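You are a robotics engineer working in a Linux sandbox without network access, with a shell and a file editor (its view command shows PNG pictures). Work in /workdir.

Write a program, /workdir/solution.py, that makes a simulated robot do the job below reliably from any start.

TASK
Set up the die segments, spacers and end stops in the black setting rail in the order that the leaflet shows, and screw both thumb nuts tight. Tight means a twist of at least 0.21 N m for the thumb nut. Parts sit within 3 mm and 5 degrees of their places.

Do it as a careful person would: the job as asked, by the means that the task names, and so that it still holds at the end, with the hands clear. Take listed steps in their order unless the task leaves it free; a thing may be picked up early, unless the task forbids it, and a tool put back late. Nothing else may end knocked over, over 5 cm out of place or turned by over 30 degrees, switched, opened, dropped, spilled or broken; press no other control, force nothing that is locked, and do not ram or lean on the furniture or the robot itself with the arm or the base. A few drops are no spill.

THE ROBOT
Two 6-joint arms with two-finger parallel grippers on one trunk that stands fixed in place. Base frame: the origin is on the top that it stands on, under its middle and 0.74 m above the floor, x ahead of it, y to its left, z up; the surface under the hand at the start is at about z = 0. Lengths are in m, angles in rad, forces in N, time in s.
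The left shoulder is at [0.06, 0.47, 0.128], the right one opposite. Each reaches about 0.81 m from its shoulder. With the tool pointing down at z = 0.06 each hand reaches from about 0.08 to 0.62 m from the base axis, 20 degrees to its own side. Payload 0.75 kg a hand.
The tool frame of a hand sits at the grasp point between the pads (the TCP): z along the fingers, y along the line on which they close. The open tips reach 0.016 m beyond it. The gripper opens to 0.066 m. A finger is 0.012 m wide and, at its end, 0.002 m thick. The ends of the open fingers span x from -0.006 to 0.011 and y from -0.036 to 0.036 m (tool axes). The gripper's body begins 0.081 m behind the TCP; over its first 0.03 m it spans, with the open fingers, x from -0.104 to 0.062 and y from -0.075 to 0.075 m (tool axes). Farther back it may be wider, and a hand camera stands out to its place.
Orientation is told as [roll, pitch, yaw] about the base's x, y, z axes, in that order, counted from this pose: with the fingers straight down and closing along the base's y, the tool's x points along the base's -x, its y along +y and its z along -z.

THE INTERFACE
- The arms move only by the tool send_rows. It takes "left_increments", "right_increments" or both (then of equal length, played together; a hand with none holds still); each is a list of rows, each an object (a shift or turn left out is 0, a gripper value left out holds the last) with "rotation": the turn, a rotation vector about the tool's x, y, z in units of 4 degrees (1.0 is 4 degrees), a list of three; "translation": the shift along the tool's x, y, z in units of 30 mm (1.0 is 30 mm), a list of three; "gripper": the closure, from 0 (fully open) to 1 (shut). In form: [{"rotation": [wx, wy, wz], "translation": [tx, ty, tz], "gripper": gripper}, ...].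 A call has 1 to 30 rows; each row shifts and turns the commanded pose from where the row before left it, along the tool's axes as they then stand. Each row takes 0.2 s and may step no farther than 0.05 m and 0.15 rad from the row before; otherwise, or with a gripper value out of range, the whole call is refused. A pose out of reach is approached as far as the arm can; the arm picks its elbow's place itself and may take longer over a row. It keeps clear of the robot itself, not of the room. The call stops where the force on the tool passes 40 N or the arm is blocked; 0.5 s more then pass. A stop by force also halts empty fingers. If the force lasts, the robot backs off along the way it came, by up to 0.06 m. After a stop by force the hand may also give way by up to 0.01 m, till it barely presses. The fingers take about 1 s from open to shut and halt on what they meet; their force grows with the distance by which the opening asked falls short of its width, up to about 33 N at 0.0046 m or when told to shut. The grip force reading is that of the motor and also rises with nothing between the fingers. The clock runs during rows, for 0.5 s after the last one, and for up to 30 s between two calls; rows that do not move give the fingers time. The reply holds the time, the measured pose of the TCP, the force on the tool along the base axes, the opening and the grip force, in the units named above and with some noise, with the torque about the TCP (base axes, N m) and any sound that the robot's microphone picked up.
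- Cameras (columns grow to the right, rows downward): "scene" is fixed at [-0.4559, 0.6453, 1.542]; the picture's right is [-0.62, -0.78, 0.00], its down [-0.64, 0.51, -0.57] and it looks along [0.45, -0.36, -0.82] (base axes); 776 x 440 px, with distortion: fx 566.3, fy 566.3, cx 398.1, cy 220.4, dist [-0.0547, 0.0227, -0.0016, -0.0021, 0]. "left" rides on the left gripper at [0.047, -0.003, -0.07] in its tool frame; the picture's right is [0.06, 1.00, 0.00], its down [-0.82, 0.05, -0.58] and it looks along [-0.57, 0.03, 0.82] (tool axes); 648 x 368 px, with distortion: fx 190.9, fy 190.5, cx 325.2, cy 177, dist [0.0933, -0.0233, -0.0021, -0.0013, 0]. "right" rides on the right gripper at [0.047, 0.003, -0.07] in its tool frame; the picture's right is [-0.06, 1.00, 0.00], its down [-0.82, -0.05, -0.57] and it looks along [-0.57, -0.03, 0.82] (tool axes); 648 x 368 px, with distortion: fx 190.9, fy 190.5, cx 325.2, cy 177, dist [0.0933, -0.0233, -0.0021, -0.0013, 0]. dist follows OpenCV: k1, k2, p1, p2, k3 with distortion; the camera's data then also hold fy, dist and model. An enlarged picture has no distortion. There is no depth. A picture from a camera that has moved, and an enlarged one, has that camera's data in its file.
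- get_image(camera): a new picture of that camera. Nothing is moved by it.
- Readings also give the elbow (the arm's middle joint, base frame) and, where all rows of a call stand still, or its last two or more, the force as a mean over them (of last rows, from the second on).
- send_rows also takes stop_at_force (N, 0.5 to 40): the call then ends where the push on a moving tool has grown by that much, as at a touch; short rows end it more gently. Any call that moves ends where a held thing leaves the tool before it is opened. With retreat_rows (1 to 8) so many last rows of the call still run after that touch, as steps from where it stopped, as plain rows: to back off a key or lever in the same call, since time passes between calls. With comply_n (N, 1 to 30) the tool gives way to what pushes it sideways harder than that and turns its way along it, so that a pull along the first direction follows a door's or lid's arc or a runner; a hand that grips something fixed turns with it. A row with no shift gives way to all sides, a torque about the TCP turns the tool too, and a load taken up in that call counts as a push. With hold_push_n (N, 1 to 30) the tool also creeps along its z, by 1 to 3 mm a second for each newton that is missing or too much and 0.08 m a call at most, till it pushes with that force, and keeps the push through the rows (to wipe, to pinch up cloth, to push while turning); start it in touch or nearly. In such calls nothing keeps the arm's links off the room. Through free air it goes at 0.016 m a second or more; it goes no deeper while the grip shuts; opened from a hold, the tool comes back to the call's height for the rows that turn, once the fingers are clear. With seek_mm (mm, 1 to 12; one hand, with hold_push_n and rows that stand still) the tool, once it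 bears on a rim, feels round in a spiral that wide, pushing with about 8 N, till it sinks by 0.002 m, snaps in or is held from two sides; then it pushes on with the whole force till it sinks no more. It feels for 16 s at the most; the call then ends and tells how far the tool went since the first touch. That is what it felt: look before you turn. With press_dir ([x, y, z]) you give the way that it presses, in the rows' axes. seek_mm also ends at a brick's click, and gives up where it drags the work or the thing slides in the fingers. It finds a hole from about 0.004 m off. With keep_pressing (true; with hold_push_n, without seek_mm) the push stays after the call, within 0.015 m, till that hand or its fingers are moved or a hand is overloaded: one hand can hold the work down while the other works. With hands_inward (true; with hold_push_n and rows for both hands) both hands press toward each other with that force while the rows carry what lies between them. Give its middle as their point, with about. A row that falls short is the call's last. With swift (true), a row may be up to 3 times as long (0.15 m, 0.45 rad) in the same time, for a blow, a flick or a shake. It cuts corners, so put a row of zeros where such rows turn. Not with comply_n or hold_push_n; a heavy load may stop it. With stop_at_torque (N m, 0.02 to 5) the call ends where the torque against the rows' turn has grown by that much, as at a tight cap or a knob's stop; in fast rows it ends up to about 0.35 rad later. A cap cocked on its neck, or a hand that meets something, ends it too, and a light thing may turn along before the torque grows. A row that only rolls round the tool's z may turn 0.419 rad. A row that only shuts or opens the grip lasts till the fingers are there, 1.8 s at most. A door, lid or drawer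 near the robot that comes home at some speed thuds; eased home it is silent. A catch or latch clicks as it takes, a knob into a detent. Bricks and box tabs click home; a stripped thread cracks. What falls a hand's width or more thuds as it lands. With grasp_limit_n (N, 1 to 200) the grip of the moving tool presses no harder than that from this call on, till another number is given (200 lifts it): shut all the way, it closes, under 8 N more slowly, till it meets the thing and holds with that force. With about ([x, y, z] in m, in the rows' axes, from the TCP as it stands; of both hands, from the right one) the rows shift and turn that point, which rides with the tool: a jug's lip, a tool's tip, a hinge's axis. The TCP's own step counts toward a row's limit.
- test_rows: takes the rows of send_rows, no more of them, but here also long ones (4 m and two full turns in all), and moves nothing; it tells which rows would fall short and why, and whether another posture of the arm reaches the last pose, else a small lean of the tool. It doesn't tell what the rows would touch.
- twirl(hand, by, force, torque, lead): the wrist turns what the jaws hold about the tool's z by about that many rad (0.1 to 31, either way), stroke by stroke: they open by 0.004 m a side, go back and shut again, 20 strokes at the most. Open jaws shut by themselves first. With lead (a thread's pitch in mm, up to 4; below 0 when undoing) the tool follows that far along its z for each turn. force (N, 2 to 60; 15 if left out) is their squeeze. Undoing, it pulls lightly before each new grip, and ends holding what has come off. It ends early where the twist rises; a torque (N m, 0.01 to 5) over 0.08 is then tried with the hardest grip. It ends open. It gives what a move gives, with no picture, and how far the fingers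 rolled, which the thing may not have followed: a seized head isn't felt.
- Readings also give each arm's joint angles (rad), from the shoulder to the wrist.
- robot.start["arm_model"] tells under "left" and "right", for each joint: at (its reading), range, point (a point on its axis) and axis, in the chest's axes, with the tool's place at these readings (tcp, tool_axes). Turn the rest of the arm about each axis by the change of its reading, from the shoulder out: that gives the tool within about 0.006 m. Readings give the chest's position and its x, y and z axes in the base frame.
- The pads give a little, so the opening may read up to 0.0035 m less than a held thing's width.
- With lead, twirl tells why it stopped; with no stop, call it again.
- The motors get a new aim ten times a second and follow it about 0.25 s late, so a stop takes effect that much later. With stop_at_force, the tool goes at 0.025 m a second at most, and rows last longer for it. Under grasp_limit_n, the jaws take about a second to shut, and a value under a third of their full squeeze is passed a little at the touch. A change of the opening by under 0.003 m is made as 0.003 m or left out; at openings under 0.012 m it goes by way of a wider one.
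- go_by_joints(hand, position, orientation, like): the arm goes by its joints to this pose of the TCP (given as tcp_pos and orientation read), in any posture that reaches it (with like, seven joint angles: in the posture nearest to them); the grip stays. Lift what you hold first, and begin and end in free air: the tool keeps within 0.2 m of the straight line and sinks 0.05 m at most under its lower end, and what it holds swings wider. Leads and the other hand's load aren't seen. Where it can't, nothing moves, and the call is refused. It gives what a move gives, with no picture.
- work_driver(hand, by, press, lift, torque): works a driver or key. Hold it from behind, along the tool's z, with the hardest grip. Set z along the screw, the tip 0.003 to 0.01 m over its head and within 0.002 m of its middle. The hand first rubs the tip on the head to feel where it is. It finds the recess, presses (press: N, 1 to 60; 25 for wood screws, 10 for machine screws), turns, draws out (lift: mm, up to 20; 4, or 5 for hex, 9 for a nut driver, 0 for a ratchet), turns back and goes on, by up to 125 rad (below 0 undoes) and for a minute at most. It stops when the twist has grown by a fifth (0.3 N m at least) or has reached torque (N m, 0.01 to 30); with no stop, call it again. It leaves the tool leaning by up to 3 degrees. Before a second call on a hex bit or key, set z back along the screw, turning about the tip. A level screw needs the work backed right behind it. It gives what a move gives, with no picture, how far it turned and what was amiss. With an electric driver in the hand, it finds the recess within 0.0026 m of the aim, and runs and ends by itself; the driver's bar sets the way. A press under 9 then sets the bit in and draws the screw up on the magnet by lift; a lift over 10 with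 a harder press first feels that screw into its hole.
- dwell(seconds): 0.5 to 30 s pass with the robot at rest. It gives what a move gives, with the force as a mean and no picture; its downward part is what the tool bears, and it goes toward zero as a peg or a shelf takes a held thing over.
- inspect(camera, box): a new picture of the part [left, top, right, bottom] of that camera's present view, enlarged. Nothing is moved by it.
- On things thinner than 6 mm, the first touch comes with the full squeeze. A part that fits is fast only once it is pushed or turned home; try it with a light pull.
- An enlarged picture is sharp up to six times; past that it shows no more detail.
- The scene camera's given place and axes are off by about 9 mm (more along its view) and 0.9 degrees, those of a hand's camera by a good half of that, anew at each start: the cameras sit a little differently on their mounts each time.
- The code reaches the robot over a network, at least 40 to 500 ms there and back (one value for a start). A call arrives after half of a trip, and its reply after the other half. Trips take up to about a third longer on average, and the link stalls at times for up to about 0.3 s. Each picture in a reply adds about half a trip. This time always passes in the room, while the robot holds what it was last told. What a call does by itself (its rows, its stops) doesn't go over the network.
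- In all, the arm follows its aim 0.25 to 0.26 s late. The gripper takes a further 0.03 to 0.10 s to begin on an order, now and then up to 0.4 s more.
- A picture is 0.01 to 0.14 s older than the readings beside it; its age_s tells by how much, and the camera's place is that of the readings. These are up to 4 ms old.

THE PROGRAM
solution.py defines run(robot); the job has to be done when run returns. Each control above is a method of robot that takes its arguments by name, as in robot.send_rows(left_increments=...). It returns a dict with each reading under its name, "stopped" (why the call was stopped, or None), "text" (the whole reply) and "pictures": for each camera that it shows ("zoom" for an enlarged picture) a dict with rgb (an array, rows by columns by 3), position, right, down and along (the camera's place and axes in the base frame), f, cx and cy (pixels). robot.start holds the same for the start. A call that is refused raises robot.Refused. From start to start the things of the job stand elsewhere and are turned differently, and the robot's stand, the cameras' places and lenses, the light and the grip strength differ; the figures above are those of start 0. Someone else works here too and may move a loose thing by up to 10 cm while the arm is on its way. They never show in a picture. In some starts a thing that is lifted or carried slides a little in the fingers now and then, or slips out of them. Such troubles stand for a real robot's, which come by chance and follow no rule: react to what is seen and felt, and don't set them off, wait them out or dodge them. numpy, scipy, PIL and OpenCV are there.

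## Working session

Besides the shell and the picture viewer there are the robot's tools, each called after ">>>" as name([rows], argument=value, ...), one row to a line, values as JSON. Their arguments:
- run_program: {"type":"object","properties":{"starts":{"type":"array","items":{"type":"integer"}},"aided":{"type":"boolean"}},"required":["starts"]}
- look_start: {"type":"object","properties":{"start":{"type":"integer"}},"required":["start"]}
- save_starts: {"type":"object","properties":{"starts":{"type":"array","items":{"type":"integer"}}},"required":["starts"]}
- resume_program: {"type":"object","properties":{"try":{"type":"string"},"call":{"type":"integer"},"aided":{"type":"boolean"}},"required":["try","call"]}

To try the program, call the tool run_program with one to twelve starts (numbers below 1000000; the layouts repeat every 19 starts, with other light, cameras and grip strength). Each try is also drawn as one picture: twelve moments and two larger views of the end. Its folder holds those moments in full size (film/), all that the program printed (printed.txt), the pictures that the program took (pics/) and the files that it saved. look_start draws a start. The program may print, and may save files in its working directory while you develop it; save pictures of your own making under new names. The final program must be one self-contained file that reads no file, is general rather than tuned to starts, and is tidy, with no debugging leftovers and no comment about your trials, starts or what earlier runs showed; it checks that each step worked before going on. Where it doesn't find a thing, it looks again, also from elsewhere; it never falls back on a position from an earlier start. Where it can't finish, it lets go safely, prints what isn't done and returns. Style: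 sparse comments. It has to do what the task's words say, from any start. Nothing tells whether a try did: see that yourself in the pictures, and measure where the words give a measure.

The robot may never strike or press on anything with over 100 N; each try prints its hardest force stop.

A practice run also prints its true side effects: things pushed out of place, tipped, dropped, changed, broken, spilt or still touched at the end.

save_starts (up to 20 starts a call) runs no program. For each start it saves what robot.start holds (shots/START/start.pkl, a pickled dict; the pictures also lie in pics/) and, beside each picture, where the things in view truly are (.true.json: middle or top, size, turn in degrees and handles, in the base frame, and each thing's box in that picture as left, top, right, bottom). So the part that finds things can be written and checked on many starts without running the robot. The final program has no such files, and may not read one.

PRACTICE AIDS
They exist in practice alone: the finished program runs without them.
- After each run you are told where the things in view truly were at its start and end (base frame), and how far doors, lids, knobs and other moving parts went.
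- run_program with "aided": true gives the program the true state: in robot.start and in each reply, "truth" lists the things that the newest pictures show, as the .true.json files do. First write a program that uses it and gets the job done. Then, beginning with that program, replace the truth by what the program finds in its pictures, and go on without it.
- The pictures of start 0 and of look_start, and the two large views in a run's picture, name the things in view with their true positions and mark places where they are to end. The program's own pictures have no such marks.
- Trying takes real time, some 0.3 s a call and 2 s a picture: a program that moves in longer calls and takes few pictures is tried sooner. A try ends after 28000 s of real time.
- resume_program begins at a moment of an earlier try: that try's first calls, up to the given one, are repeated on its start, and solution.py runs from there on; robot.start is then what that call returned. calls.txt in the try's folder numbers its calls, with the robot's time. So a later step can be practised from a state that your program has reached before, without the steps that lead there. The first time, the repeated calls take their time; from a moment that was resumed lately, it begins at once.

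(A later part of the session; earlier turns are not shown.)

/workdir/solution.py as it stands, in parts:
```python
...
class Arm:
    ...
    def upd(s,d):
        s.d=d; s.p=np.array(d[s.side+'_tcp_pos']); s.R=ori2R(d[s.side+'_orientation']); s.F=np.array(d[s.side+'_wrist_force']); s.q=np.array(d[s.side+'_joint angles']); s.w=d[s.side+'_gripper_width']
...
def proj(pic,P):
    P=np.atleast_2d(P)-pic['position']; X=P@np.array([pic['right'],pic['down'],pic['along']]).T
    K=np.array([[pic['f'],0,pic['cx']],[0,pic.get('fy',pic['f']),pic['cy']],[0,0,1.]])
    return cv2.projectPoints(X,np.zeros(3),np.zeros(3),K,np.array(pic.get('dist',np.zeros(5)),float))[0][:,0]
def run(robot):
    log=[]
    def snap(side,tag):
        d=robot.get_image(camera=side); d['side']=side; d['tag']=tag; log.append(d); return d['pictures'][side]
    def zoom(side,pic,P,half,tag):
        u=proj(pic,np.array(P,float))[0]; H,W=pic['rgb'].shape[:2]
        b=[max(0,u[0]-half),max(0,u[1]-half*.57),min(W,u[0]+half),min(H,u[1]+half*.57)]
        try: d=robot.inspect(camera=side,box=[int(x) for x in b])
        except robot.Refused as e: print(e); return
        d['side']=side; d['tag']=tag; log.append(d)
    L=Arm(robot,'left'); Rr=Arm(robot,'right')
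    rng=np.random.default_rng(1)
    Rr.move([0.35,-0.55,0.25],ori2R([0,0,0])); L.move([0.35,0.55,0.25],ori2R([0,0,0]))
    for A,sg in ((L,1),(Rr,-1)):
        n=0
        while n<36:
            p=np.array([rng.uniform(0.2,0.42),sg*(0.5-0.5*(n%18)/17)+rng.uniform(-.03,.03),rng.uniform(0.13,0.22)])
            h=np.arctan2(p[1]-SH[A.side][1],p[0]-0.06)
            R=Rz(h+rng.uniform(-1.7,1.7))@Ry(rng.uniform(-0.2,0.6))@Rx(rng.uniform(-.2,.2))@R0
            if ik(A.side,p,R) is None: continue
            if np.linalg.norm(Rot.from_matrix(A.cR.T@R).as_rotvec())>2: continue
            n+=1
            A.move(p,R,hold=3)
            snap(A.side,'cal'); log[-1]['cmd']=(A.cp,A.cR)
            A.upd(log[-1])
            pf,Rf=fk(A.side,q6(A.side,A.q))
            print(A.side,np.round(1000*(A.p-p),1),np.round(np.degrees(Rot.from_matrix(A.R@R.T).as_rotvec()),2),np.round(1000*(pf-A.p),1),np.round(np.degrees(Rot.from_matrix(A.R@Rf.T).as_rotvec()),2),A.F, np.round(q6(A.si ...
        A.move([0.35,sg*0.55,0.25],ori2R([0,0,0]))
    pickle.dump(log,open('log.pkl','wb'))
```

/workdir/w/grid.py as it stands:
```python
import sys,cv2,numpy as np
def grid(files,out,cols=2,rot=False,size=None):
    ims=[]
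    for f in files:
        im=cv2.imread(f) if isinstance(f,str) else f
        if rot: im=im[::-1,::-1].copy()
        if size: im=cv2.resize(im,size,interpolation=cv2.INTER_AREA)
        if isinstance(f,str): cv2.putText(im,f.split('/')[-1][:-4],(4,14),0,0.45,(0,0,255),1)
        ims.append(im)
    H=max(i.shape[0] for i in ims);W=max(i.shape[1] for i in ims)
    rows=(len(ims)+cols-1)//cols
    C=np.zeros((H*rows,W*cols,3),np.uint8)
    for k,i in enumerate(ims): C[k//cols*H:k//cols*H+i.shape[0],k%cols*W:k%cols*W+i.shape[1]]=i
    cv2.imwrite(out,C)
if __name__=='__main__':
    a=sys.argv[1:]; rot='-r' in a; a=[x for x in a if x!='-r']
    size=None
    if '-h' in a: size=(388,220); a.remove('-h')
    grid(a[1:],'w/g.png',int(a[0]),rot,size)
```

>>> run_program(starts=[2,3], aided=true)

```text
start 2: the program crashed; ended at 11 s after 4 calls; force stops 0; side effects: none; picture: runs/004_start2/film.png
truly, at the start (base frame, m): end stop middle [0.318, 0.412, 0.047], turned -90.0 degrees; long yellow die segment middle [0.26, -0.081, 0.031], turned 30.0 degrees; short yellow die segment middle [0.317, 0.349, 0.044], turned -90.0 degrees; middle yellow die segment middle [0.438, 0.485, 0.031], turned -32.0 degrees; spacer block middle [0.21, 0.362, 0.022], turned 103.0 degrees; middle blue die segment middle [0.272, -0.03, 0.031], turned 28.0 degrees; long blue die segment middle [0.233, 0.414, 0.031], turned -36.0 degrees; short blue die segment middle [0.402, 0.371, 0.044], turned -90.0 degrees; spacer block middle [0.455, -0.336, 0.022], turned 92.0 degrees; short green die segment middle [0.317, -0.408, 0.044], turned -90.0 degrees; middle green die segment middle [0.325, -0.55, 0.031], turned 13.0 degrees; long green die segment middle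 [0.239, -0.53, 0.031], turned 141.0 degrees; end stop middle [0.318, -0.472, 0.047], turned -90.0 degrees; thumb nut middle [0.441, 0.029, 0.009], turned 63.0 degrees; thumb nut middle [0.109, -0.009, 0.009], turned -179.0 degrees; longest yellow die segment middle [0.402, 0.302, 0.044], turned -90.0 degrees
truly, at the end (base frame, m): end stop middle [0.318, 0.412, 0.047], turned -90.0 degrees; long yellow die segment middle [0.26, -0.081, 0.031], turned 30.0 degrees; short yellow die segment middle [0.317, 0.349, 0.044], turned -90.0 degrees; middle yellow die segment middle [0.438, 0.485, 0.031], turned -32.0 degrees; spacer block middle [0.21, 0.362, 0.022], turned 103.0 degrees; middle blue die segment middle [0.272, -0.03, 0.031], turned 28.0 degrees; long blue die segment middle [0.233, 0.414, 0.031], turned -36.0 degrees; short blue die segment middle [0.402, 0.371, 0.044], turned -90.0 degrees; spacer block middle [0.455, -0.336, 0.022], turned 92.0 degrees; short green die segment middle [0.317, -0.408, 0.044], turned -90.0 degrees; middle green die segment middle [0.325, -0.55, 0.031], turned 13.0 degrees; long green die segment middle [0.239, -0.53, 0.031], turned 141.0 degrees; end stop middle [0.318, -0.472, 0.047], turned -90.0 degrees; thumb nut middle [0.441, 0.029, 0.009], turned 63.0 degrees; thumb nut middle [0.109, -0.009, 0.009], turned -179.0 degrees; longest green die segment middle [0.403, -0.46, 0.044], turned -90.0 degrees
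Traceback (most recent call last):
  File "solution.py", line 78, in run
    A.upd(log[-1])
    ~~~~~^^^^^^^^^
  File "solution.py", line 10, in upd
    s.d=d; s.p=np.array(d[s.side+'_tcp_pos']); s.R=ori2R(d[s.side+'_orientation']); s.F=np.array(d[s.side+'_wrist_force']); s.q=np.array(d[s.side+'_joint angles']); s.w=d[s.side+'_gripper_width']
                        ~^^^^^^^^^^^^^^^^^^^
KeyError: 'left_tcp_pos'

start 3: the program crashed; ended at 11 s after 4 calls; force stops 0; side effects: none; picture: runs/004_start3/film.png
truly, at the start (base frame, m): end stop middle [0.318, 0.412, 0.047], turned -90.0 degrees; long yellow die segment middle [0.463, -0.059, 0.031], turned -14.0 degrees; short yellow die segment middle [0.317, 0.349, 0.044], turned -90.0 degrees; middle yellow die segment middle [0.274, 0.457, 0.031], turned 38.0 degrees; spacer block middle [0.26, 0.337, 0.022], turned 152.0 degrees; middle blue die segment middle [0.217, -0.204, 0.031], turned 37.0 degrees; long blue die segment middle [0.472, 0.048, 0.031], turned 94.0 degrees; short blue die segment middle [0.402, 0.371, 0.044], turned -90.0 degrees; spacer block middle [0.19, -0.337, 0.022], turned 78.0 degrees; short green die segment middle [0.317, -0.408, 0.044], turned -90.0 degrees; middle green die segment middle [0.237, -0.347, 0.031], turned 73.0 degrees; long green die segment middle [0.188, -0.281, 0.031], turned 131.0 degrees; end stop middle [0.318, -0.472, 0.047], turned -90.0 degrees; thumb nut middle [0.5, 0.269, 0.009], turned -153.0 degrees; thumb nut middle [0.223, 0.143, 0.009], turned -1.0 degrees; longest yellow die segment middle [0.402, 0.302, 0.044], turned -90.0 degrees
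truly, at the end (base frame, m): end stop middle [0.318, 0.412, 0.047], turned -90.0 degrees; long yellow die segment middle [0.463, -0.059, 0.031], turned -14.0 degrees; short yellow die segment middle [0.317, 0.349, 0.044], turned -90.0 degrees; middle yellow die segment middle [0.274, 0.457, 0.031], turned 38.0 degrees; spacer block middle [0.26, 0.337, 0.022], turned 152.0 degrees; middle blue die segment middle [0.217, -0.204, 0.031], turned 37.0 degrees; long blue die segment middle [0.472, 0.048, 0.031], turned 94.0 degrees; short blue die segment middle [0.402, 0.371, 0.044], turned -90.0 degrees; spacer block middle [0.19, -0.337, 0.022], turned 78.0 degrees; short green die segment middle [0.317, -0.408, 0.044], turned -90.0 degrees; long green die segment middle [0.188, -0.281, 0.031], turned 131.0 degrees; end stop middle [0.318, -0.472, 0.047], turned -90.0 degrees; thumb nut middle [0.5, 0.269, 0.009], turned -153.0 degrees; thumb nut middle [0.223, 0.143, 0.009], turned -1.0 degrees; longest green die segment middle [0.403, -0.46, 0.044], turned -90.0 degrees; longest yellow die segment middle [0.402, 0.302, 0.044], turned -90.0 degrees
Traceback (most recent call last):
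  File "solution.py", line 78, in run
    A.upd(log[-1])
    ~~~~~^^^^^^^^^
  File "solution.py", line 10, in upd
    s.d=d; s.p=np.array(d[s.side+'_tcp_pos']); s.R=ori2R(d[s.side+'_orientation']); s.F=np.array(d[s.side+'_wrist_force']); s.q=np.array(d[s.side+'_joint angles']); s.w=d[s.side+'_gripper_width']
                        ~^^^^^^^^^^^^^^^^^^^
KeyError: 'left_tcp_pos'
```

```bash
cd /workdir; ls -la runs/*/ | head -60; head -40 runs/*_start2/printed.txt
```

```text
runs/002_start1/:
total 12
drwxr-xr-x 3 agent agent 4096 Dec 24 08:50 .
drwxr-xr-x 6 agent agent 4096 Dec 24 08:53 ..
drwxr-xr-x 2 agent agent 4096 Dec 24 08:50 pics

runs/003_start1/:
total 968
drwxr-xr-x 4 agent agent   4096 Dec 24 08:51 .
drwxr-xr-x 6 agent agent   4096 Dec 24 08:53 ..
-rw-r--r-- 1 agent agent    244 Jan  1  1970 calls.txt
drwxr-xr-x 2 agent agent   4096 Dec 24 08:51 film
-rw-r--r-- 1 agent agent 953086 Jan  1  1970 film.png
drwxr-xr-x 2 agent agent   4096 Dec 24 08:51 pics
-rw-r--r-- 1 agent agent   8941 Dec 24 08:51 printed.txt
-rw-r--r-- 1 agent agent   2483 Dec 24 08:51 solution.py

runs/004_start2/:
total 932
drwxr-xr-x 4 agent agent   4096 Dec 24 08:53 .
drwxr-xr-x 6 agent agent   4096 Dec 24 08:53 ..
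-rw-r--r-- 1 agent agent     74 Jan  1  1970 calls.txt
drwxr-xr-x 2 agent agent   4096 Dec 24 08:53 film
-rw-r--r-- 1 agent agent 917603 Jan  1  1970 film.png
drwxr-xr-x 2 agent agent   4096 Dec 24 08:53 pics
-rw-r--r-- 1 agent agent    632 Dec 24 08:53 printed.txt
-rw-r--r-- 1 agent agent   4639 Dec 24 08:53 solution.py

runs/004_start3/:
total 936
drwxr-xr-x 4 agent agent   4096 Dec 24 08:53 .
drwxr-xr-x 6 agent agent   4096 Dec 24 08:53 ..
-rw-r--r-- 1 agent agent     74 Jan  1  1970 calls.txt
drwxr-xr-x 2 agent agent   4096 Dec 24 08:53 film
-rw-r--r-- 1 agent agent 921893 Jan  1  1970 film.png
drwxr-xr-x 2 agent agent   4096 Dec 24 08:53 pics
-rw-r--r-- 1 agent agent    632 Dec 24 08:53 printed.txt
-rw-r--r-- 1 agent agent   4639 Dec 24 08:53 solution.py
Traceback (most recent call last):
  File "solution.py", line 78, in run
    A.upd(log[-1])
    ~~~~~^^^^^^^^^
  File "solution.py", line 10, in upd
    s.d=d; s.p=np.array(d[s.side+'_tcp_pos']); s.R=ori2R(d[s.side+'_orientation']); s.F=np.array(d[s.side+'_wrist_force']); s.q=np.array(d[s.side+'_joint angles']); s.w=d[s.side+'_gripper_width']
                        ~^^^^^^^^^^^^^^^^^^^
KeyError: 'left_tcp_pos'
```

```bash
cd /workdir; python3 - <<'E'
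s=open('solution.py').read()
s=s.replace("""            snap(A.side,'cal'); log[-1]['cmd']=(A.cp,A.cR)
            A.upd(log[-1])
""","""            pic=snap(A.side,'cal'); log[-1]['cmd']=(A.cp,A.cR); log[-1]['read']=A.d
            c=[]
            for t in log[-1]['truth']+[dict(name='stud',centre=[0.36,0.13,0.04]),dict(name='stud',centre=[0.36,-0.19,0.04])]:
                P=np.array(t['centre']); z=(P-pic['position'])@pic['along']
                if z<0.05 or t['name']=='leaflet': continue
                u=proj(pic,P)[0]
                if 120<u[0]<530 and 30<u[1]<135 or (270<u[0]<380 and 30<u[1]<330): c.append((z,t))
            for z,t in sorted(c,key=lambda a:a[0])[:2]:
                zoom(A.side,pic,t['centre'],max(54,190*0.075/z),t['name'])
""")
open('solution.py','w').write(s)
E
```

```text
(no output)
```

>>> run_program(starts=[2,3], aided=true)

```text
start 2: the program ran to its end; ended at 276 s after 287 calls; force stops 0; side effects: none; picture: runs/005_start2/film.png
truly, at the start (base frame, m): end stop middle [0.318, 0.412, 0.047], turned -90.0 degrees; long yellow die segment middle [0.26, -0.081, 0.031], turned 30.0 degrees; short yellow die segment middle [0.317, 0.349, 0.044], turned -90.0 degrees; middle yellow die segment middle [0.438, 0.485, 0.031], turned -32.0 degrees; spacer block middle [0.21, 0.362, 0.022], turned 103.0 degrees; middle blue die segment middle [0.272, -0.03, 0.031], turned 28.0 degrees; long blue die segment middle [0.233, 0.414, 0.031], turned -36.0 degrees; short blue die segment middle [0.402, 0.371, 0.044], turned -90.0 degrees; spacer block middle [0.455, -0.336, 0.022], turned 92.0 degrees; short green die segment middle [0.317, -0.408, 0.044], turned -90.0 degrees; middle green die segment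 middle [0.325, -0.55, 0.031], turned 13.0 degrees; long green die segment middle [0.239, -0.53, 0.031], turned 141.0 degrees; end stop middle [0.318, -0.472, 0.047], turned -90.0 degrees; thumb nut middle [0.441, 0.029, 0.009], turned 63.0 degrees; thumb nut middle [0.109, -0.009, 0.009], turned -179.0 degrees; longest yellow die segment middle [0.402, 0.302, 0.044], turned -90.0 degrees
truly, at the end (base frame, m): end stop middle [0.318, 0.412, 0.047], turned -90.0 degrees; long yellow die segment middle [0.26, -0.081, 0.031], turned 30.0 degrees; short yellow die segment middle [0.317, 0.349, 0.044], turned -90.0 degrees; middle yellow die segment middle [0.438, 0.485, 0.031], turned -32.0 degrees; spacer block middle [0.21, 0.362, 0.022], turned 103.0 degrees; middle blue die segment middle [0.272, -0.03, 0.031], turned 28.0 degrees; long blue die segment middle [0.233, 0.414, 0.031], turned -36.0 degrees; short blue die segment middle [0.402, 0.371, 0.044], turned -90.0 degrees; spacer block middle [0.455, -0.336, 0.022], turned 92.0 degrees; short green die segment middle [0.317, -0.408, 0.044], turned -90.0 degrees; middle green die segment middle [0.325, -0.55, 0.031], turned 13.0 degrees; long green die segment middle [0.239, -0.53, 0.031], turned 141.0 degrees; end stop middle [0.318, -0.472, 0.047], turned -90.0 degrees; thumb nut middle [0.441, 0.029, 0.009], turned 63.0 degrees; thumb nut middle [0.109, -0.009, 0.009], turned -179.0 degrees; longest green die segment middle [0.403, -0.46, 0.044], turned -90.0 degrees
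-3.7] [ 1.29  0.29 -0.03] [-0.   0.2 -0.1] [ 0.06 -0.02 -0.14] [ 2.8  0.5 -0.2] [-0.004  0.001  0.005  0.021 -0.01  -0.009]
right [-0.3  1.  -0.5] [0.75 0.11 0.01] [ 0.3 -0.   0.4] [0.1  0.04 0.  ] [6.2 0.8 1.2] [-0.007 -0.    -0.     0.012 -0.002 -0.01 ]
right [-2.7  2.   0.5] [ 1.07 -0.02  0.28] [-0.1  0.4  0.3] [-0.07  0.04 -0.1 ] [-4.8  0.5 -1.1] [-0.003 -0.008  0.01   0.017  0.002 -0.017]
right [-1.6 -1.9  0.8] [ 1.24 -0.03 -0.37] [-0.4  0.3 -0.3] [-0.06 -0.13 -0.15] [-6.4 -0.8 -3.8] [-0.018 -0.007  0.01   0.02   0.002 -0.017]
right [-2.1 -2.1  1.5] [ 1.03  0.04 -0.01] [-0.2  0.3 -0.5] [ 0.03 -0.01 -0.02] [-3.5 -1.2 -2.3] [-0.013 -0.011  0.011  0.017 -0.002 -0.014]
right [ 2.2 -0.1 -5.4] [0.62 1.25 0.12] [-0.4 -0.3 -0.4] [ 0.03 -0.09 -0.06] [8.  2.  1.3] [-0.013  0.022 -0.007  0.02   0.004 -0.021]
right [-0.4 -1.4 -7.1] [ 0.3   1.25 -0.42] [-0.1  0.2  0.1] [ 0.02 -0.04 -0.09] [ 0.4  0.  -4.3] [-0.011  0.013  0.008  0.016 -0.004 -0.009]
right [ 0.7 -2.   0.4] [ 0.69 -0.43 -0.25] [-0.4 -0.   0.2] [ 0.03 -0.09 -0.01] [-3.2 -3.  -2.8] [-0.011 -0.01   0.008  0.005 -0.007 -0.009]
right [-2.   0.6  4.5] [ 0.71  0.27 -0.3 ] [-0.2 -0.1  0.5] [-0.03 -0.04 -0.11] [-6.8 -3.5 -2.2] [-0.003 -0.009 -0.002  0.014  0.01  -0.   ]
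right [ 2.6  2.6 -1.7] [ 0.28  0.06 -0.23] [ 0.3 -0.1 -0.2] [-0.    0.05 -0.11] [ 3.7  4.2 -0.2] [-0.004  0.011 -0.007  0.002 -0.008 -0.003]
right [-0.7 -1.5  4.6] [ 0.6  -0.51 -0.53] [-0.1  0.3  0.1] [-0.05 -0.   -0.06] [-2.9 -5.4 -1.7] [-0.001 -0.016  0.004  0.001 -0.     0.008]
right [-0.  -0.8  4.7] [ 0.64 -0.92 -0.36] [ 0.3 -0.5  0. ] [ 0.08  0.07 -0.02] [-5.  -6.4 -3.1] [ 0.001 -0.016  0.004 -0.007 -0.007  0.006]
right [1.8 0.1 3.3] [ 0.56 -0.34 -0.21] [-0.3 -0.2 -0.2] [ 0.1  -0.08 -0.05] [2.3 2.9 3.3] [-0.003 -0.006 -0.002 -0.001 -0.001  0.   ]
right [ 2.4  1.2 -2.9] [-0.47  0.14 -0.02] [-0.2  0.3  0.1] [-0.06 -0.08 -0.08] [3.  7.1 1.2] [-0.004  0.015 -0.009  0.001  0.002 -0.006]
right [-0.2 -0.1  5.7] [ 0.64 -0.3  -0.16] [-0.1  0.2  0. ] [-0.02 -0.04 -0.07] [-6.3 -8.7 -3.4] [-0.    -0.01  -0.005  0.002  0.003  0.001]
right [-0.4 -0.1  5.4] [ 0.45 -0.38  0.07] [-0.1  0.3 -0.1] [-0.    0.02 -0.07] [-7.7 -9.1 -4. ] [ 0.001 -0.007 -0.007 -0.     0.003 -0.001]
right [ 3.7  2.6 -9.2] [-1.03 -0.04 -0.56] [-0.2 -0.4 -0.3] [ 0.06 -0.05 -0.03] [ 7.9 10.6  1.7] [-0.     0.027 -0.014 -0.009  0.     0.009]
right [  1.2   2.8 -11.1] [-1.18 -0.05 -0.51] [ 0.4 -0.2 -0.4] [ 0.13 -0.   -0.06] [ 3.5 10.3  3.5] [ 0.001  0.028 -0.007 -0.008  0.002  0.009]

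start 3: the program ran to its end; ended at 276 s after 284 calls; force stops 0; side effects: none; picture: runs/005_start3/film.png
truly, at the start (base frame, m): end stop middle [0.318, 0.412, 0.047], turned -90.0 degrees; long yellow die segment middle [0.463, -0.059, 0.031], turned -14.0 degrees; short yellow die segment middle [0.317, 0.349, 0.044], turned -90.0 degrees; middle yellow die segment middle [0.274, 0.457, 0.031], turned 38.0 degrees; spacer block middle [0.26, 0.337, 0.022], turned 152.0 degrees; middle blue die segment middle [0.217, -0.204, 0.031], turned 37.0 degrees; long blue die segment middle [0.472, 0.048, 0.031], turned 94.0 degrees; short blue die segment middle [0.402, 0.371, 0.044], turned -90.0 degrees; spacer block middle [0.19, -0.337, 0.022], turned 78.0 degrees; short green die segment middle [0.317, -0.408, 0.044], turned -90.0 degrees; middle green die segment middle [0.237, -0.347, 0.031], turned 73.0 degrees; long green die segment middle [0.188, -0.281, 0.031], turned 131.0 degrees; end stop middle [0.318, -0.472, 0.047], turned -90.0 degrees; thumb nut middle [0.5, 0.269, 0.009], turned -153.0 degrees; thumb nut middle [0.223, 0.143, 0.009], turned -1.0 degrees; longest yellow die segment middle [0.402, 0.302, 0.044], turned -90.0 degrees
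truly, at the end (base frame, m): end stop middle [0.318, 0.412, 0.047], turned -90.0 degrees; long yellow die segment middle [0.463, -0.059, 0.031], turned -14.0 degrees; short yellow die segment middle [0.317, 0.349, 0.044], turned -90.0 degrees; middle yellow die segment middle [0.274, 0.457, 0.031], turned 38.0 degrees; spacer block middle [0.26, 0.337, 0.022], turned 152.0 degrees; middle blue die segment middle [0.217, -0.204, 0.031], turned 37.0 degrees; long blue die segment middle [0.472, 0.048, 0.031], turned 94.0 degrees; short blue die segment middle [0.402, 0.371, 0.044], turned -90.0 degrees; spacer block middle [0.19, -0.337, 0.022], turned 78.0 degrees; short green die segment middle [0.317, -0.408, 0.044], turned -90.0 degrees; middle green die segment middle [0.237, -0.347, 0.031], turned 73.0 degrees; long green die segment middle [0.188, -0.281, 0.031], turned 131.0 degrees; end stop middle [0.318, -0.472, 0.047], turned -90.0 degrees; thumb nut middle [0.5, 0.269, 0.009], turned -153.0 degrees; thumb nut middle [0.223, 0.143, 0.009], turned -1.0 degrees; longest green die segment middle [0.403, -0.46, 0.044], turned -90.0 degrees
ght [-0.   2.  -3.4] [ 0.89  0.81 -0.02] [-0.3 -0.4  0.2] [ 0.12 -0.03 -0.04] [4.6 1.6 0.4] [-0.004  0.008 -0.002  0.016  0.001 -0.011]
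right [ 1.4  0.4 -1.5] [0.55 0.23 0.3 ] [-0.1 -0.1 -0.2] [ 0.01 -0.08  0.09] [5.3 0.3 3.1] [-0.011  0.009 -0.     0.011 -0.007 -0.017]
right [-4.   0.6  0.6] [0.91 0.2  0.73] [0.1 0.4 0.3] [-0.06 -0.02  0.05] [-6.2  0.4 -1.6] [-0.005 -0.008  0.01   0.012  0.008 -0.021]
right [-3.2 -2.1 -0.1] [ 0.9   0.24 -0.46] [-0.   0.2  0.1] [ 0.01  0.1  -0.05] [-6.6 -1.2 -3.4] [-0.015 -0.011  0.015  0.014  0.    -0.01 ]
right [-2.7 -2.   1.1] [0.97 0.14 0.06] [-0.   0.1 -0.1] [-0.01 -0.01 -0.07] [-7.4 -2.8 -3.9] [-0.013 -0.011  0.011  0.017 -0.    -0.016]
right [ 1.7  0.3 -4.4] [0.65 0.9  0.1 ] [0.3 0.1 0.9] [-0.02  0.13  0.01] [7.6 1.3 1.1] [-0.01   0.015 -0.006  0.018  0.    -0.016]
right [-0.9 -2.4 -6.5] [-0.24  1.32 -0.1 ] [0.  0.2 0.1] [-0.03 -0.03 -0.  ] [ 0.7 -0.7 -3.4] [-0.009  0.013  0.006  0.009  0.003 -0.01 ]
right [-1.3 -1.7  1. ] [ 0.57  0.08 -0.45] [-0.2  0.2 -0.1] [-0.01 -0.1  -0.14] [-6.1 -3.6 -4.4] [-0.009 -0.009  0.008  0.009 -0.    -0.005]
right [-2.2  0.8  3.7] [ 0.62  0.09 -0.27] [ 0.2 -0.2 -0.1] [ 0.06 -0.03 -0.06] [-5.9 -2.2 -1.1] [-0.001 -0.009  0.002  0.01   0.004  0.002]
right [ 3.6  0.9 -2.7] [-0.    0.04 -0.05] [-0.   0.1 -0.2] [ 0.03 -0.1  -0.08] [5.9 6.2 1.4] [-0.007  0.013 -0.005 -0.001 -0.006 -0.008]
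right [ 0.2 -3.2  3.2] [ 0.4  -0.38 -0.55] [-0.2 -0.6 -0.1] [ 0.11 -0.06 -0.04] [-4.  -6.8 -3.1] [-0.006 -0.016  0.011 -0.001 -0.001  0.004]
right [-0.9 -1.9  0.5] [ 0.25 -0.32 -0.32] [ 0.1  0.5 -0. ] [-0.01  0.12 -0.06] [-4.7 -6.4 -3.9] [ 0.001 -0.012  0.014 -0.003 -0.011  0.004]
right [1.6 0.7 3.4] [ 0.44 -0.56  0.15] [-0.2 -0.   0.4] [0.01 0.05 0.02] [1.7 4.1 3.9] [ 0.001 -0.006 -0.004 -0.007 -0.001  0.   ]
right [ 1.9  0.7 -4.3] [-0.67  0.1  -0.04] [-0.1 -0.1  0.1] [-0.05 -0.02 -0.08] [3.3 7.4 0.6] [-0.002  0.015 -0.004 -0.003 -0.    -0.002]
right [-0.8 -1.3  2.7] [ 0.28 -0.5  -0.1 ] [-0.2  0.1 -0.4] [ 0.07 -0.15 -0.07] [ -5.9 -10.2  -4.5] [ 0.002 -0.011  0.009 -0.003 -0.004  0.003]
right [-0.2  0.3  4.1] [ 0.1  -0.47  0.39] [ 0.2 -0.4  0.1] [-0.09 -0.1  -0.01] [-11.4 -12.7  -7.7] [ 0.001 -0.002 -0.012 -0.003  0.007 -0.006]
right [  4.2   1.1 -11.3] [-1.19  0.19 -0.56] [-0.5  0.   0.1] [ 0.1  -0.07 -0.09] [5.1 7.3 0.4] [-0.002  0.028 -0.009 -0.008  0.     0.006]
right [  1.8   2.4 -11.5] [-1.34 -0.08 -0.54] [-0.3  0.  -0.4] [ 0.02 -0.05 -0.08] [ 4.  12.9  3.9] [ 0.001  0.028 -0.006 -0.008  0.002  0.009]
```

```bash
cd /workdir; ls -la runs/005*/ | head -30; head -24 runs/005_start2/printed.txt; df -h /workdir
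```

```text
runs/005_start2/:
total 150668
drwxr-xr-x 4 agent agent      4096 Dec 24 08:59 .
drwxr-xr-x 8 agent agent      4096 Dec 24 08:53 ..
-rw-r--r-- 1 agent agent      5826 Jan  1  1970 calls.txt
drwxr-xr-x 2 agent agent      4096 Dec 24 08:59 film
-rw-r--r-- 1 agent agent   1229210 Jan  1  1970 film.png
-rw-r--r-- 1 agent agent 152984656 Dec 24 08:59 log.pkl
drwxr-xr-x 2 agent agent     20480 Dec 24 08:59 pics
-rw-r--r-- 1 agent agent     10002 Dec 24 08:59 printed.txt
-rw-r--r-- 1 agent agent      5179 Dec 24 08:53 solution.py

runs/005_start3/:
total 148584
drwxr-xr-x 4 agent agent      4096 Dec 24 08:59 .
drwxr-xr-x 8 agent agent      4096 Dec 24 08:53 ..
-rw-r--r-- 1 agent agent      5769 Jan  1  1970 calls.txt
drwxr-xr-x 2 agent agent      4096 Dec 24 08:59 film
-rw-r--r-- 1 agent agent   1277816 Jan  1  1970 film.png
-rw-r--r-- 1 agent agent 150806226 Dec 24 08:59 log.pkl
drwxr-xr-x 2 agent agent     20480 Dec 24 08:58 pics
-rw-r--r-- 1 agent agent      9990 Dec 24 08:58 printed.txt
-rw-r--r-- 1 agent agent      5179 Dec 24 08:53 solution.py
left [-0.4 -0.4 -3.5] [-0.84  0.94 -0.26] [0.3 0.  0.5] [0.02 0.07 0.03] [6.3 1.3 2.2] [ 0.007  0.015 -0.003 -0.011  0.007  0.015]
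left [ 1.5 -0.2 -1.7] [-0.75  0.15  0.4 ] [ 0.  -0.1  0.5] [-0.01 -0.09  0.13] [2.8 0.7 1.2] [ 0.009  0.011 -0.003 -0.013 -0.001  0.008]
left [-1.8  1.4 -4.4] [-0.11  0.76  0.23] [ 0.2 -0.   0.4] [0.01 0.09 0.03] [ 0.   0.6 -5. ] [ 0.01   0.001  0.012 -0.007 -0.006  0.006]
left [-4.3  0.3 -0.9] [-0.28  0.66 -0.04] [-0.2 -0.2  0.3] [-0.12 -0.03  0.11] [-6.4  1.1 -2.1] [ 0.001 -0.007  0.008 -0.006  0.01   0.006]
left [ 1.6 -0.1  1.3] [-0.46 -0.29  0.16] [ 0.4  0.3 -0.2] [ 0.01 -0.08 -0.01] [ 3.6 -0.6  2. ] [ 0.007  0.001 -0.006 -0.005 -0.001  0.005]
left [-2.9  1.7 -1.7] [0.21 0.93 0.39] [ 0.2  0.  -0.1] [-0.03  0.01  0.09] [-4.2  1.8 -2.6] [ 0.003  0.001  0.007 -0.004  0.008 -0.001]
left [ 0.9 -0.9  0.7] [-0.11  0.49 -0.03] [-0.3  0.2 -0.1] [-0.06 -0.01  0.03] [ 4.8 -2.8  3.5] [ 0.005  0.007 -0.007 -0.006  0.006  0.007]
left [-1.5  1.5  0.6] [-0.26 -0.25  0.32] [-0.2 -0.2 -0.4] [ 0.   -0.15  0.18] [-5.6  2.8 -4. ] [ 0.003 -0.01   0.01  -0.003 -0.003  0.002]
left [-0.1  1.8  0.8] [-0.33  0.13  0.58] [0.1 0.3 0.6] [ 0.09 -0.05  0.01] [-6.  5. -4.] [ 0.01  -0.008  0.006 -0.007 -0.     0.002]
left [ 0.9 -1.5 -1.6] [0.23 0.54 0.21] [ 0.3 -0.  -0.1] [ 0.02  0.01 -0.04] [ 3.7 -6.2  2.5] [ 0.004  0.012 -0.007 -0.005  0.003  0.   ]
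left [-1.2  2.   2.1] [-0.03  0.    0.31] [-0.2  0.1  0.1] [-0.04 -0.02  0.1 ] [-4.9  4.7 -3. ] [ 0.001 -0.01   0.005 -0.001  0.005 -0.003]
left [-0.3  1.1  0.7] [-0.24  0.19  0.18] [-0.6 -0.3  0.3] [-0.02  0.01  0.16] [-7.3  5.3 -5.2] [ 0.002 -0.005  0.005 -0.005 -0.     0.001]
left [  1.6  -0.8 -13. ] [1.06 1.37 0.34] [ 0.3  0.4 -0.2] [-0.08  0.09  0.03] [ 9.1 -8.2  2. ] [ 0.002  0.034 -0.011 -0.001  0.008 -0.003]
left [1.3 0.8 0.4] [ 0.17  0.03 -0.18] [-0.1  0.1  0.3] [-0.    0.    0.04] [-9.2 13.  -5.7] [ 0.002  0.003 -0.008  0.004  0.007  0.007]
left [  2.   -1.3 -12.2] [1.58 0.99 0.57] [-0.2  0.2  0.2] [-0.01  0.02  0.11] [  8.3 -10.9   3.3] [ 0.001  0.033 -0.01   0.001  0.009 -0.007]
left [  2.5  -1.7 -11.6] [1.69 0.41 0.41] [-0.2  0.2 -0.5] [-0.07  0.03  0.05] [  4.4 -11.1   2.6] [ 0.002  0.036 -0.015  0.004  0.011 -0.004]
left [-0.5  1.7 -0. ] [ 0.45  0.01 -0.38] [0.1 0.  0.3] [-0.01 -0.03  0.02] [-8.6 11.7 -4.2] [-0.    -0.    -0.001  0.004  0.009  0.006]
left [ 3.   0.5 -3.8] [0.43 0.08 0.21] [ 0.1 -0.1  0.1] [-0.   -0.04  0.02] [ 0.7  0.7 -0.9] [ 0.004  0.013 -0.01   0.003  0.005 -0.   ]
left [-3.7 -1.5 -0.7] [-0.59  0.65 -0.25] [-0.  -0.   0.1] [0.07 0.05 0.  ] [-8.4  0.5 -2.3] [ 0.002 -0.005  0.008 -0.012  0.007  0.01 ]
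left [ 1.7 -0.  -1.1] [-0.1   0.18  0.17] [0.2 0.  0. ] [ 0.05 -0.06  0.05] [ 6.7 -0.6  0.9] [ 0.003  0.011 -0.004 -0.003 -0.002  0.002]
left [-4.5 -0.2 -0.6] [-0.34  0.33  0.42] [0.1 0.  0. ] [-0.   -0.14  0.08] [-5.   0.8 -1.2] [ 0.001 -0.009  0.009 -0.008  0.007 -0.002]
left [ 2.6 -0.7 -0. ] [-0.05  0.24  0.09] [-0.2 -0.1  0.3] [-0.05 -0.06  0.12] [ 6.6 -1.   0.9] [ 0.     0.012 -0.01  -0.001  0.003  0.001]
left [-2.9  1.8  1.6] [-0.17 -0.01  0.16] [-0.1  0.3 -0.3] [-0.06 -0.08 -0.  ] [-6.3  3.6 -1.6] [ 0.005 -0.012  0.011 -0.001  0.002  0.003]
left [-2.2  0.7 -3.1] [0.25 1.08 0.06] [ 0.2 -0.4 -0.2] [ 0.05 -0.12  0.01] [ 2.3 -0.8  0.2] [ 0.002  0.01  -0.001 -0.008  0.01   0.006]
Filesystem      Size  Used Avail Use% Mounted on
/dev/vda        252G  1.9G   80G   3% /
```

```bash
cd /workdir; cat > w/v1.py <<'E'
import pickle,sys,cv2,numpy as np
sys.path.insert(0,'w')
from grid import grid
log=pickle.load(open('runs/005_start2/log.pkl','rb'))
ims=[]
for i,d in enumerate(log):
    if d['tag']!='cal':
        im=cv2.resize(d['pictures']['zoom']['rgb'][::-1,::-1,::-1][:,100:548],(160,133),interpolation=cv2.INTER_AREA)
        im=(255*(im/255.)**0.7).astype(np.uint8)
        cv2.putText(im,str(i),(2,12),0,0.45,(0,0,255),1); ims.append(im)
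grid(ims,'w/g.png',12)
E
python3 w/v1.py
```

```text
(no output)
```

View /workdir/w/g.png

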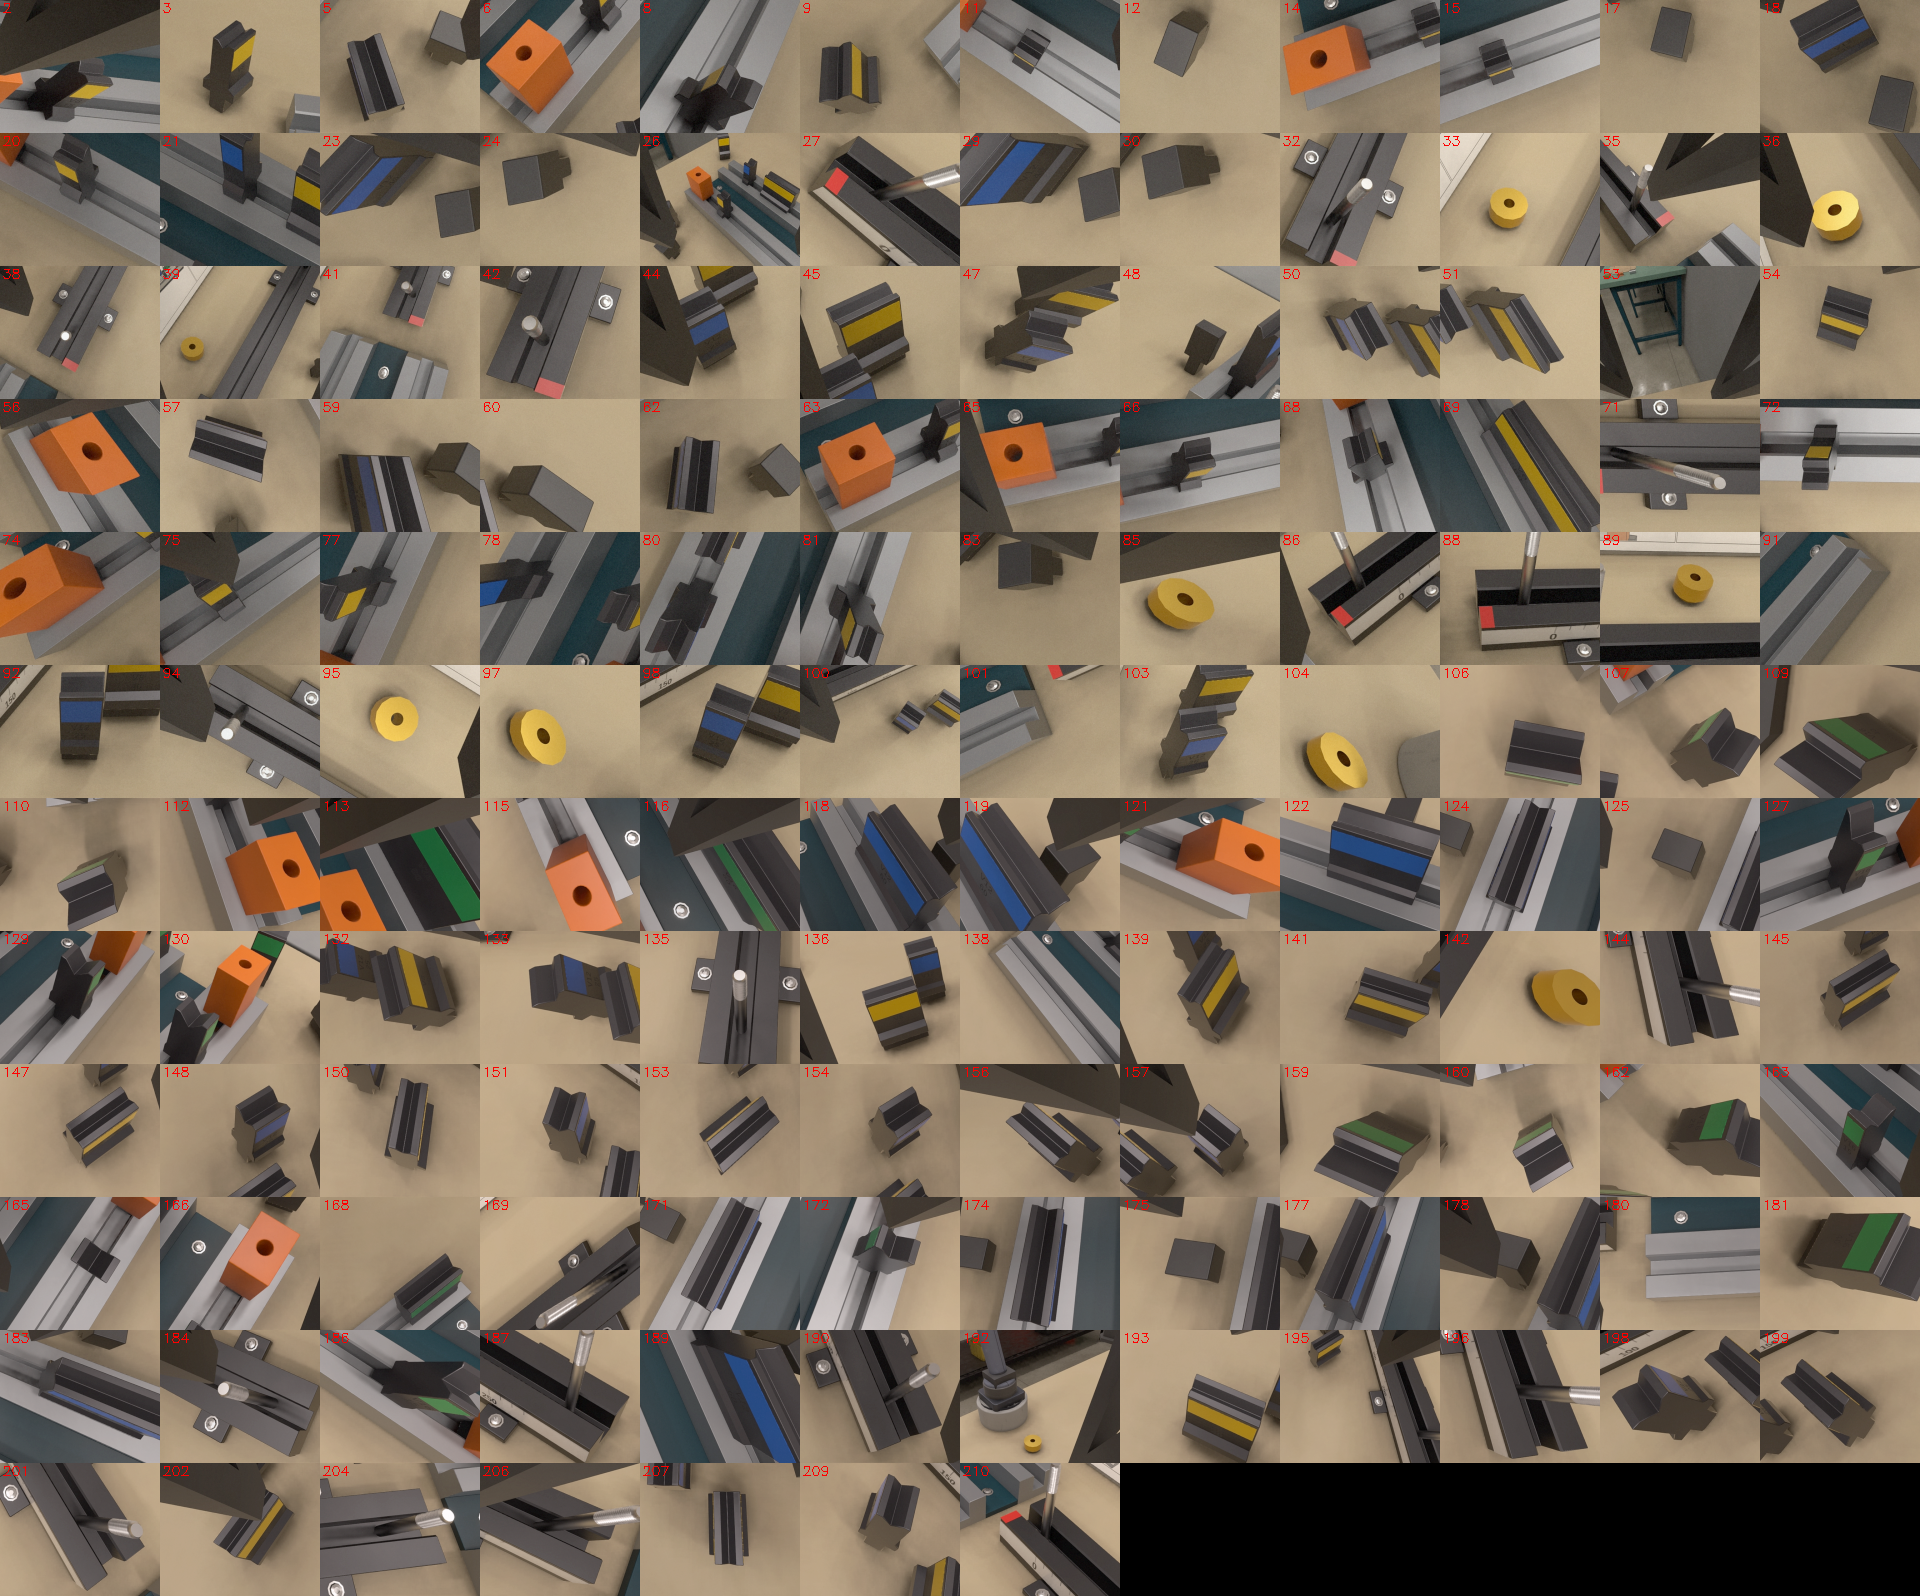

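```bash
cd /workdir; cat > w/v2.py <<'E'
import pickle,sys,cv2,numpy as np
sys.path.insert(0,'w')
from grid import grid
log=pickle.load(open(sys.argv[1],'rb'))
ims=[]
for i in map(int,sys.argv[3:]):
    d=log[i]; pic=list(d['pictures'].values())[0]
    im=(255*(pic['rgb'][:,:,::-1]/255.)**0.65).astype(np.uint8).copy()
    for x in range(0,648,50): cv2.line(im,(x,0),(x,6 if x%100 else 12),(0,0,255),1)
    for y in range(0,372,50): cv2.line(im,(0,y),(6 if y%100 else 12,y),(0,0,255),1)
    cv2.putText(im,str(i),(15,25),0,0.5,(0,0,255),1); ims.append(im)
grid(ims,'w/g.png',int(sys.argv[2]))
E
python3 w/v2.py runs/005_start2/log.pkl 3 3 51 198 107 162 24 196 210 89
```

```text
(no output)
```

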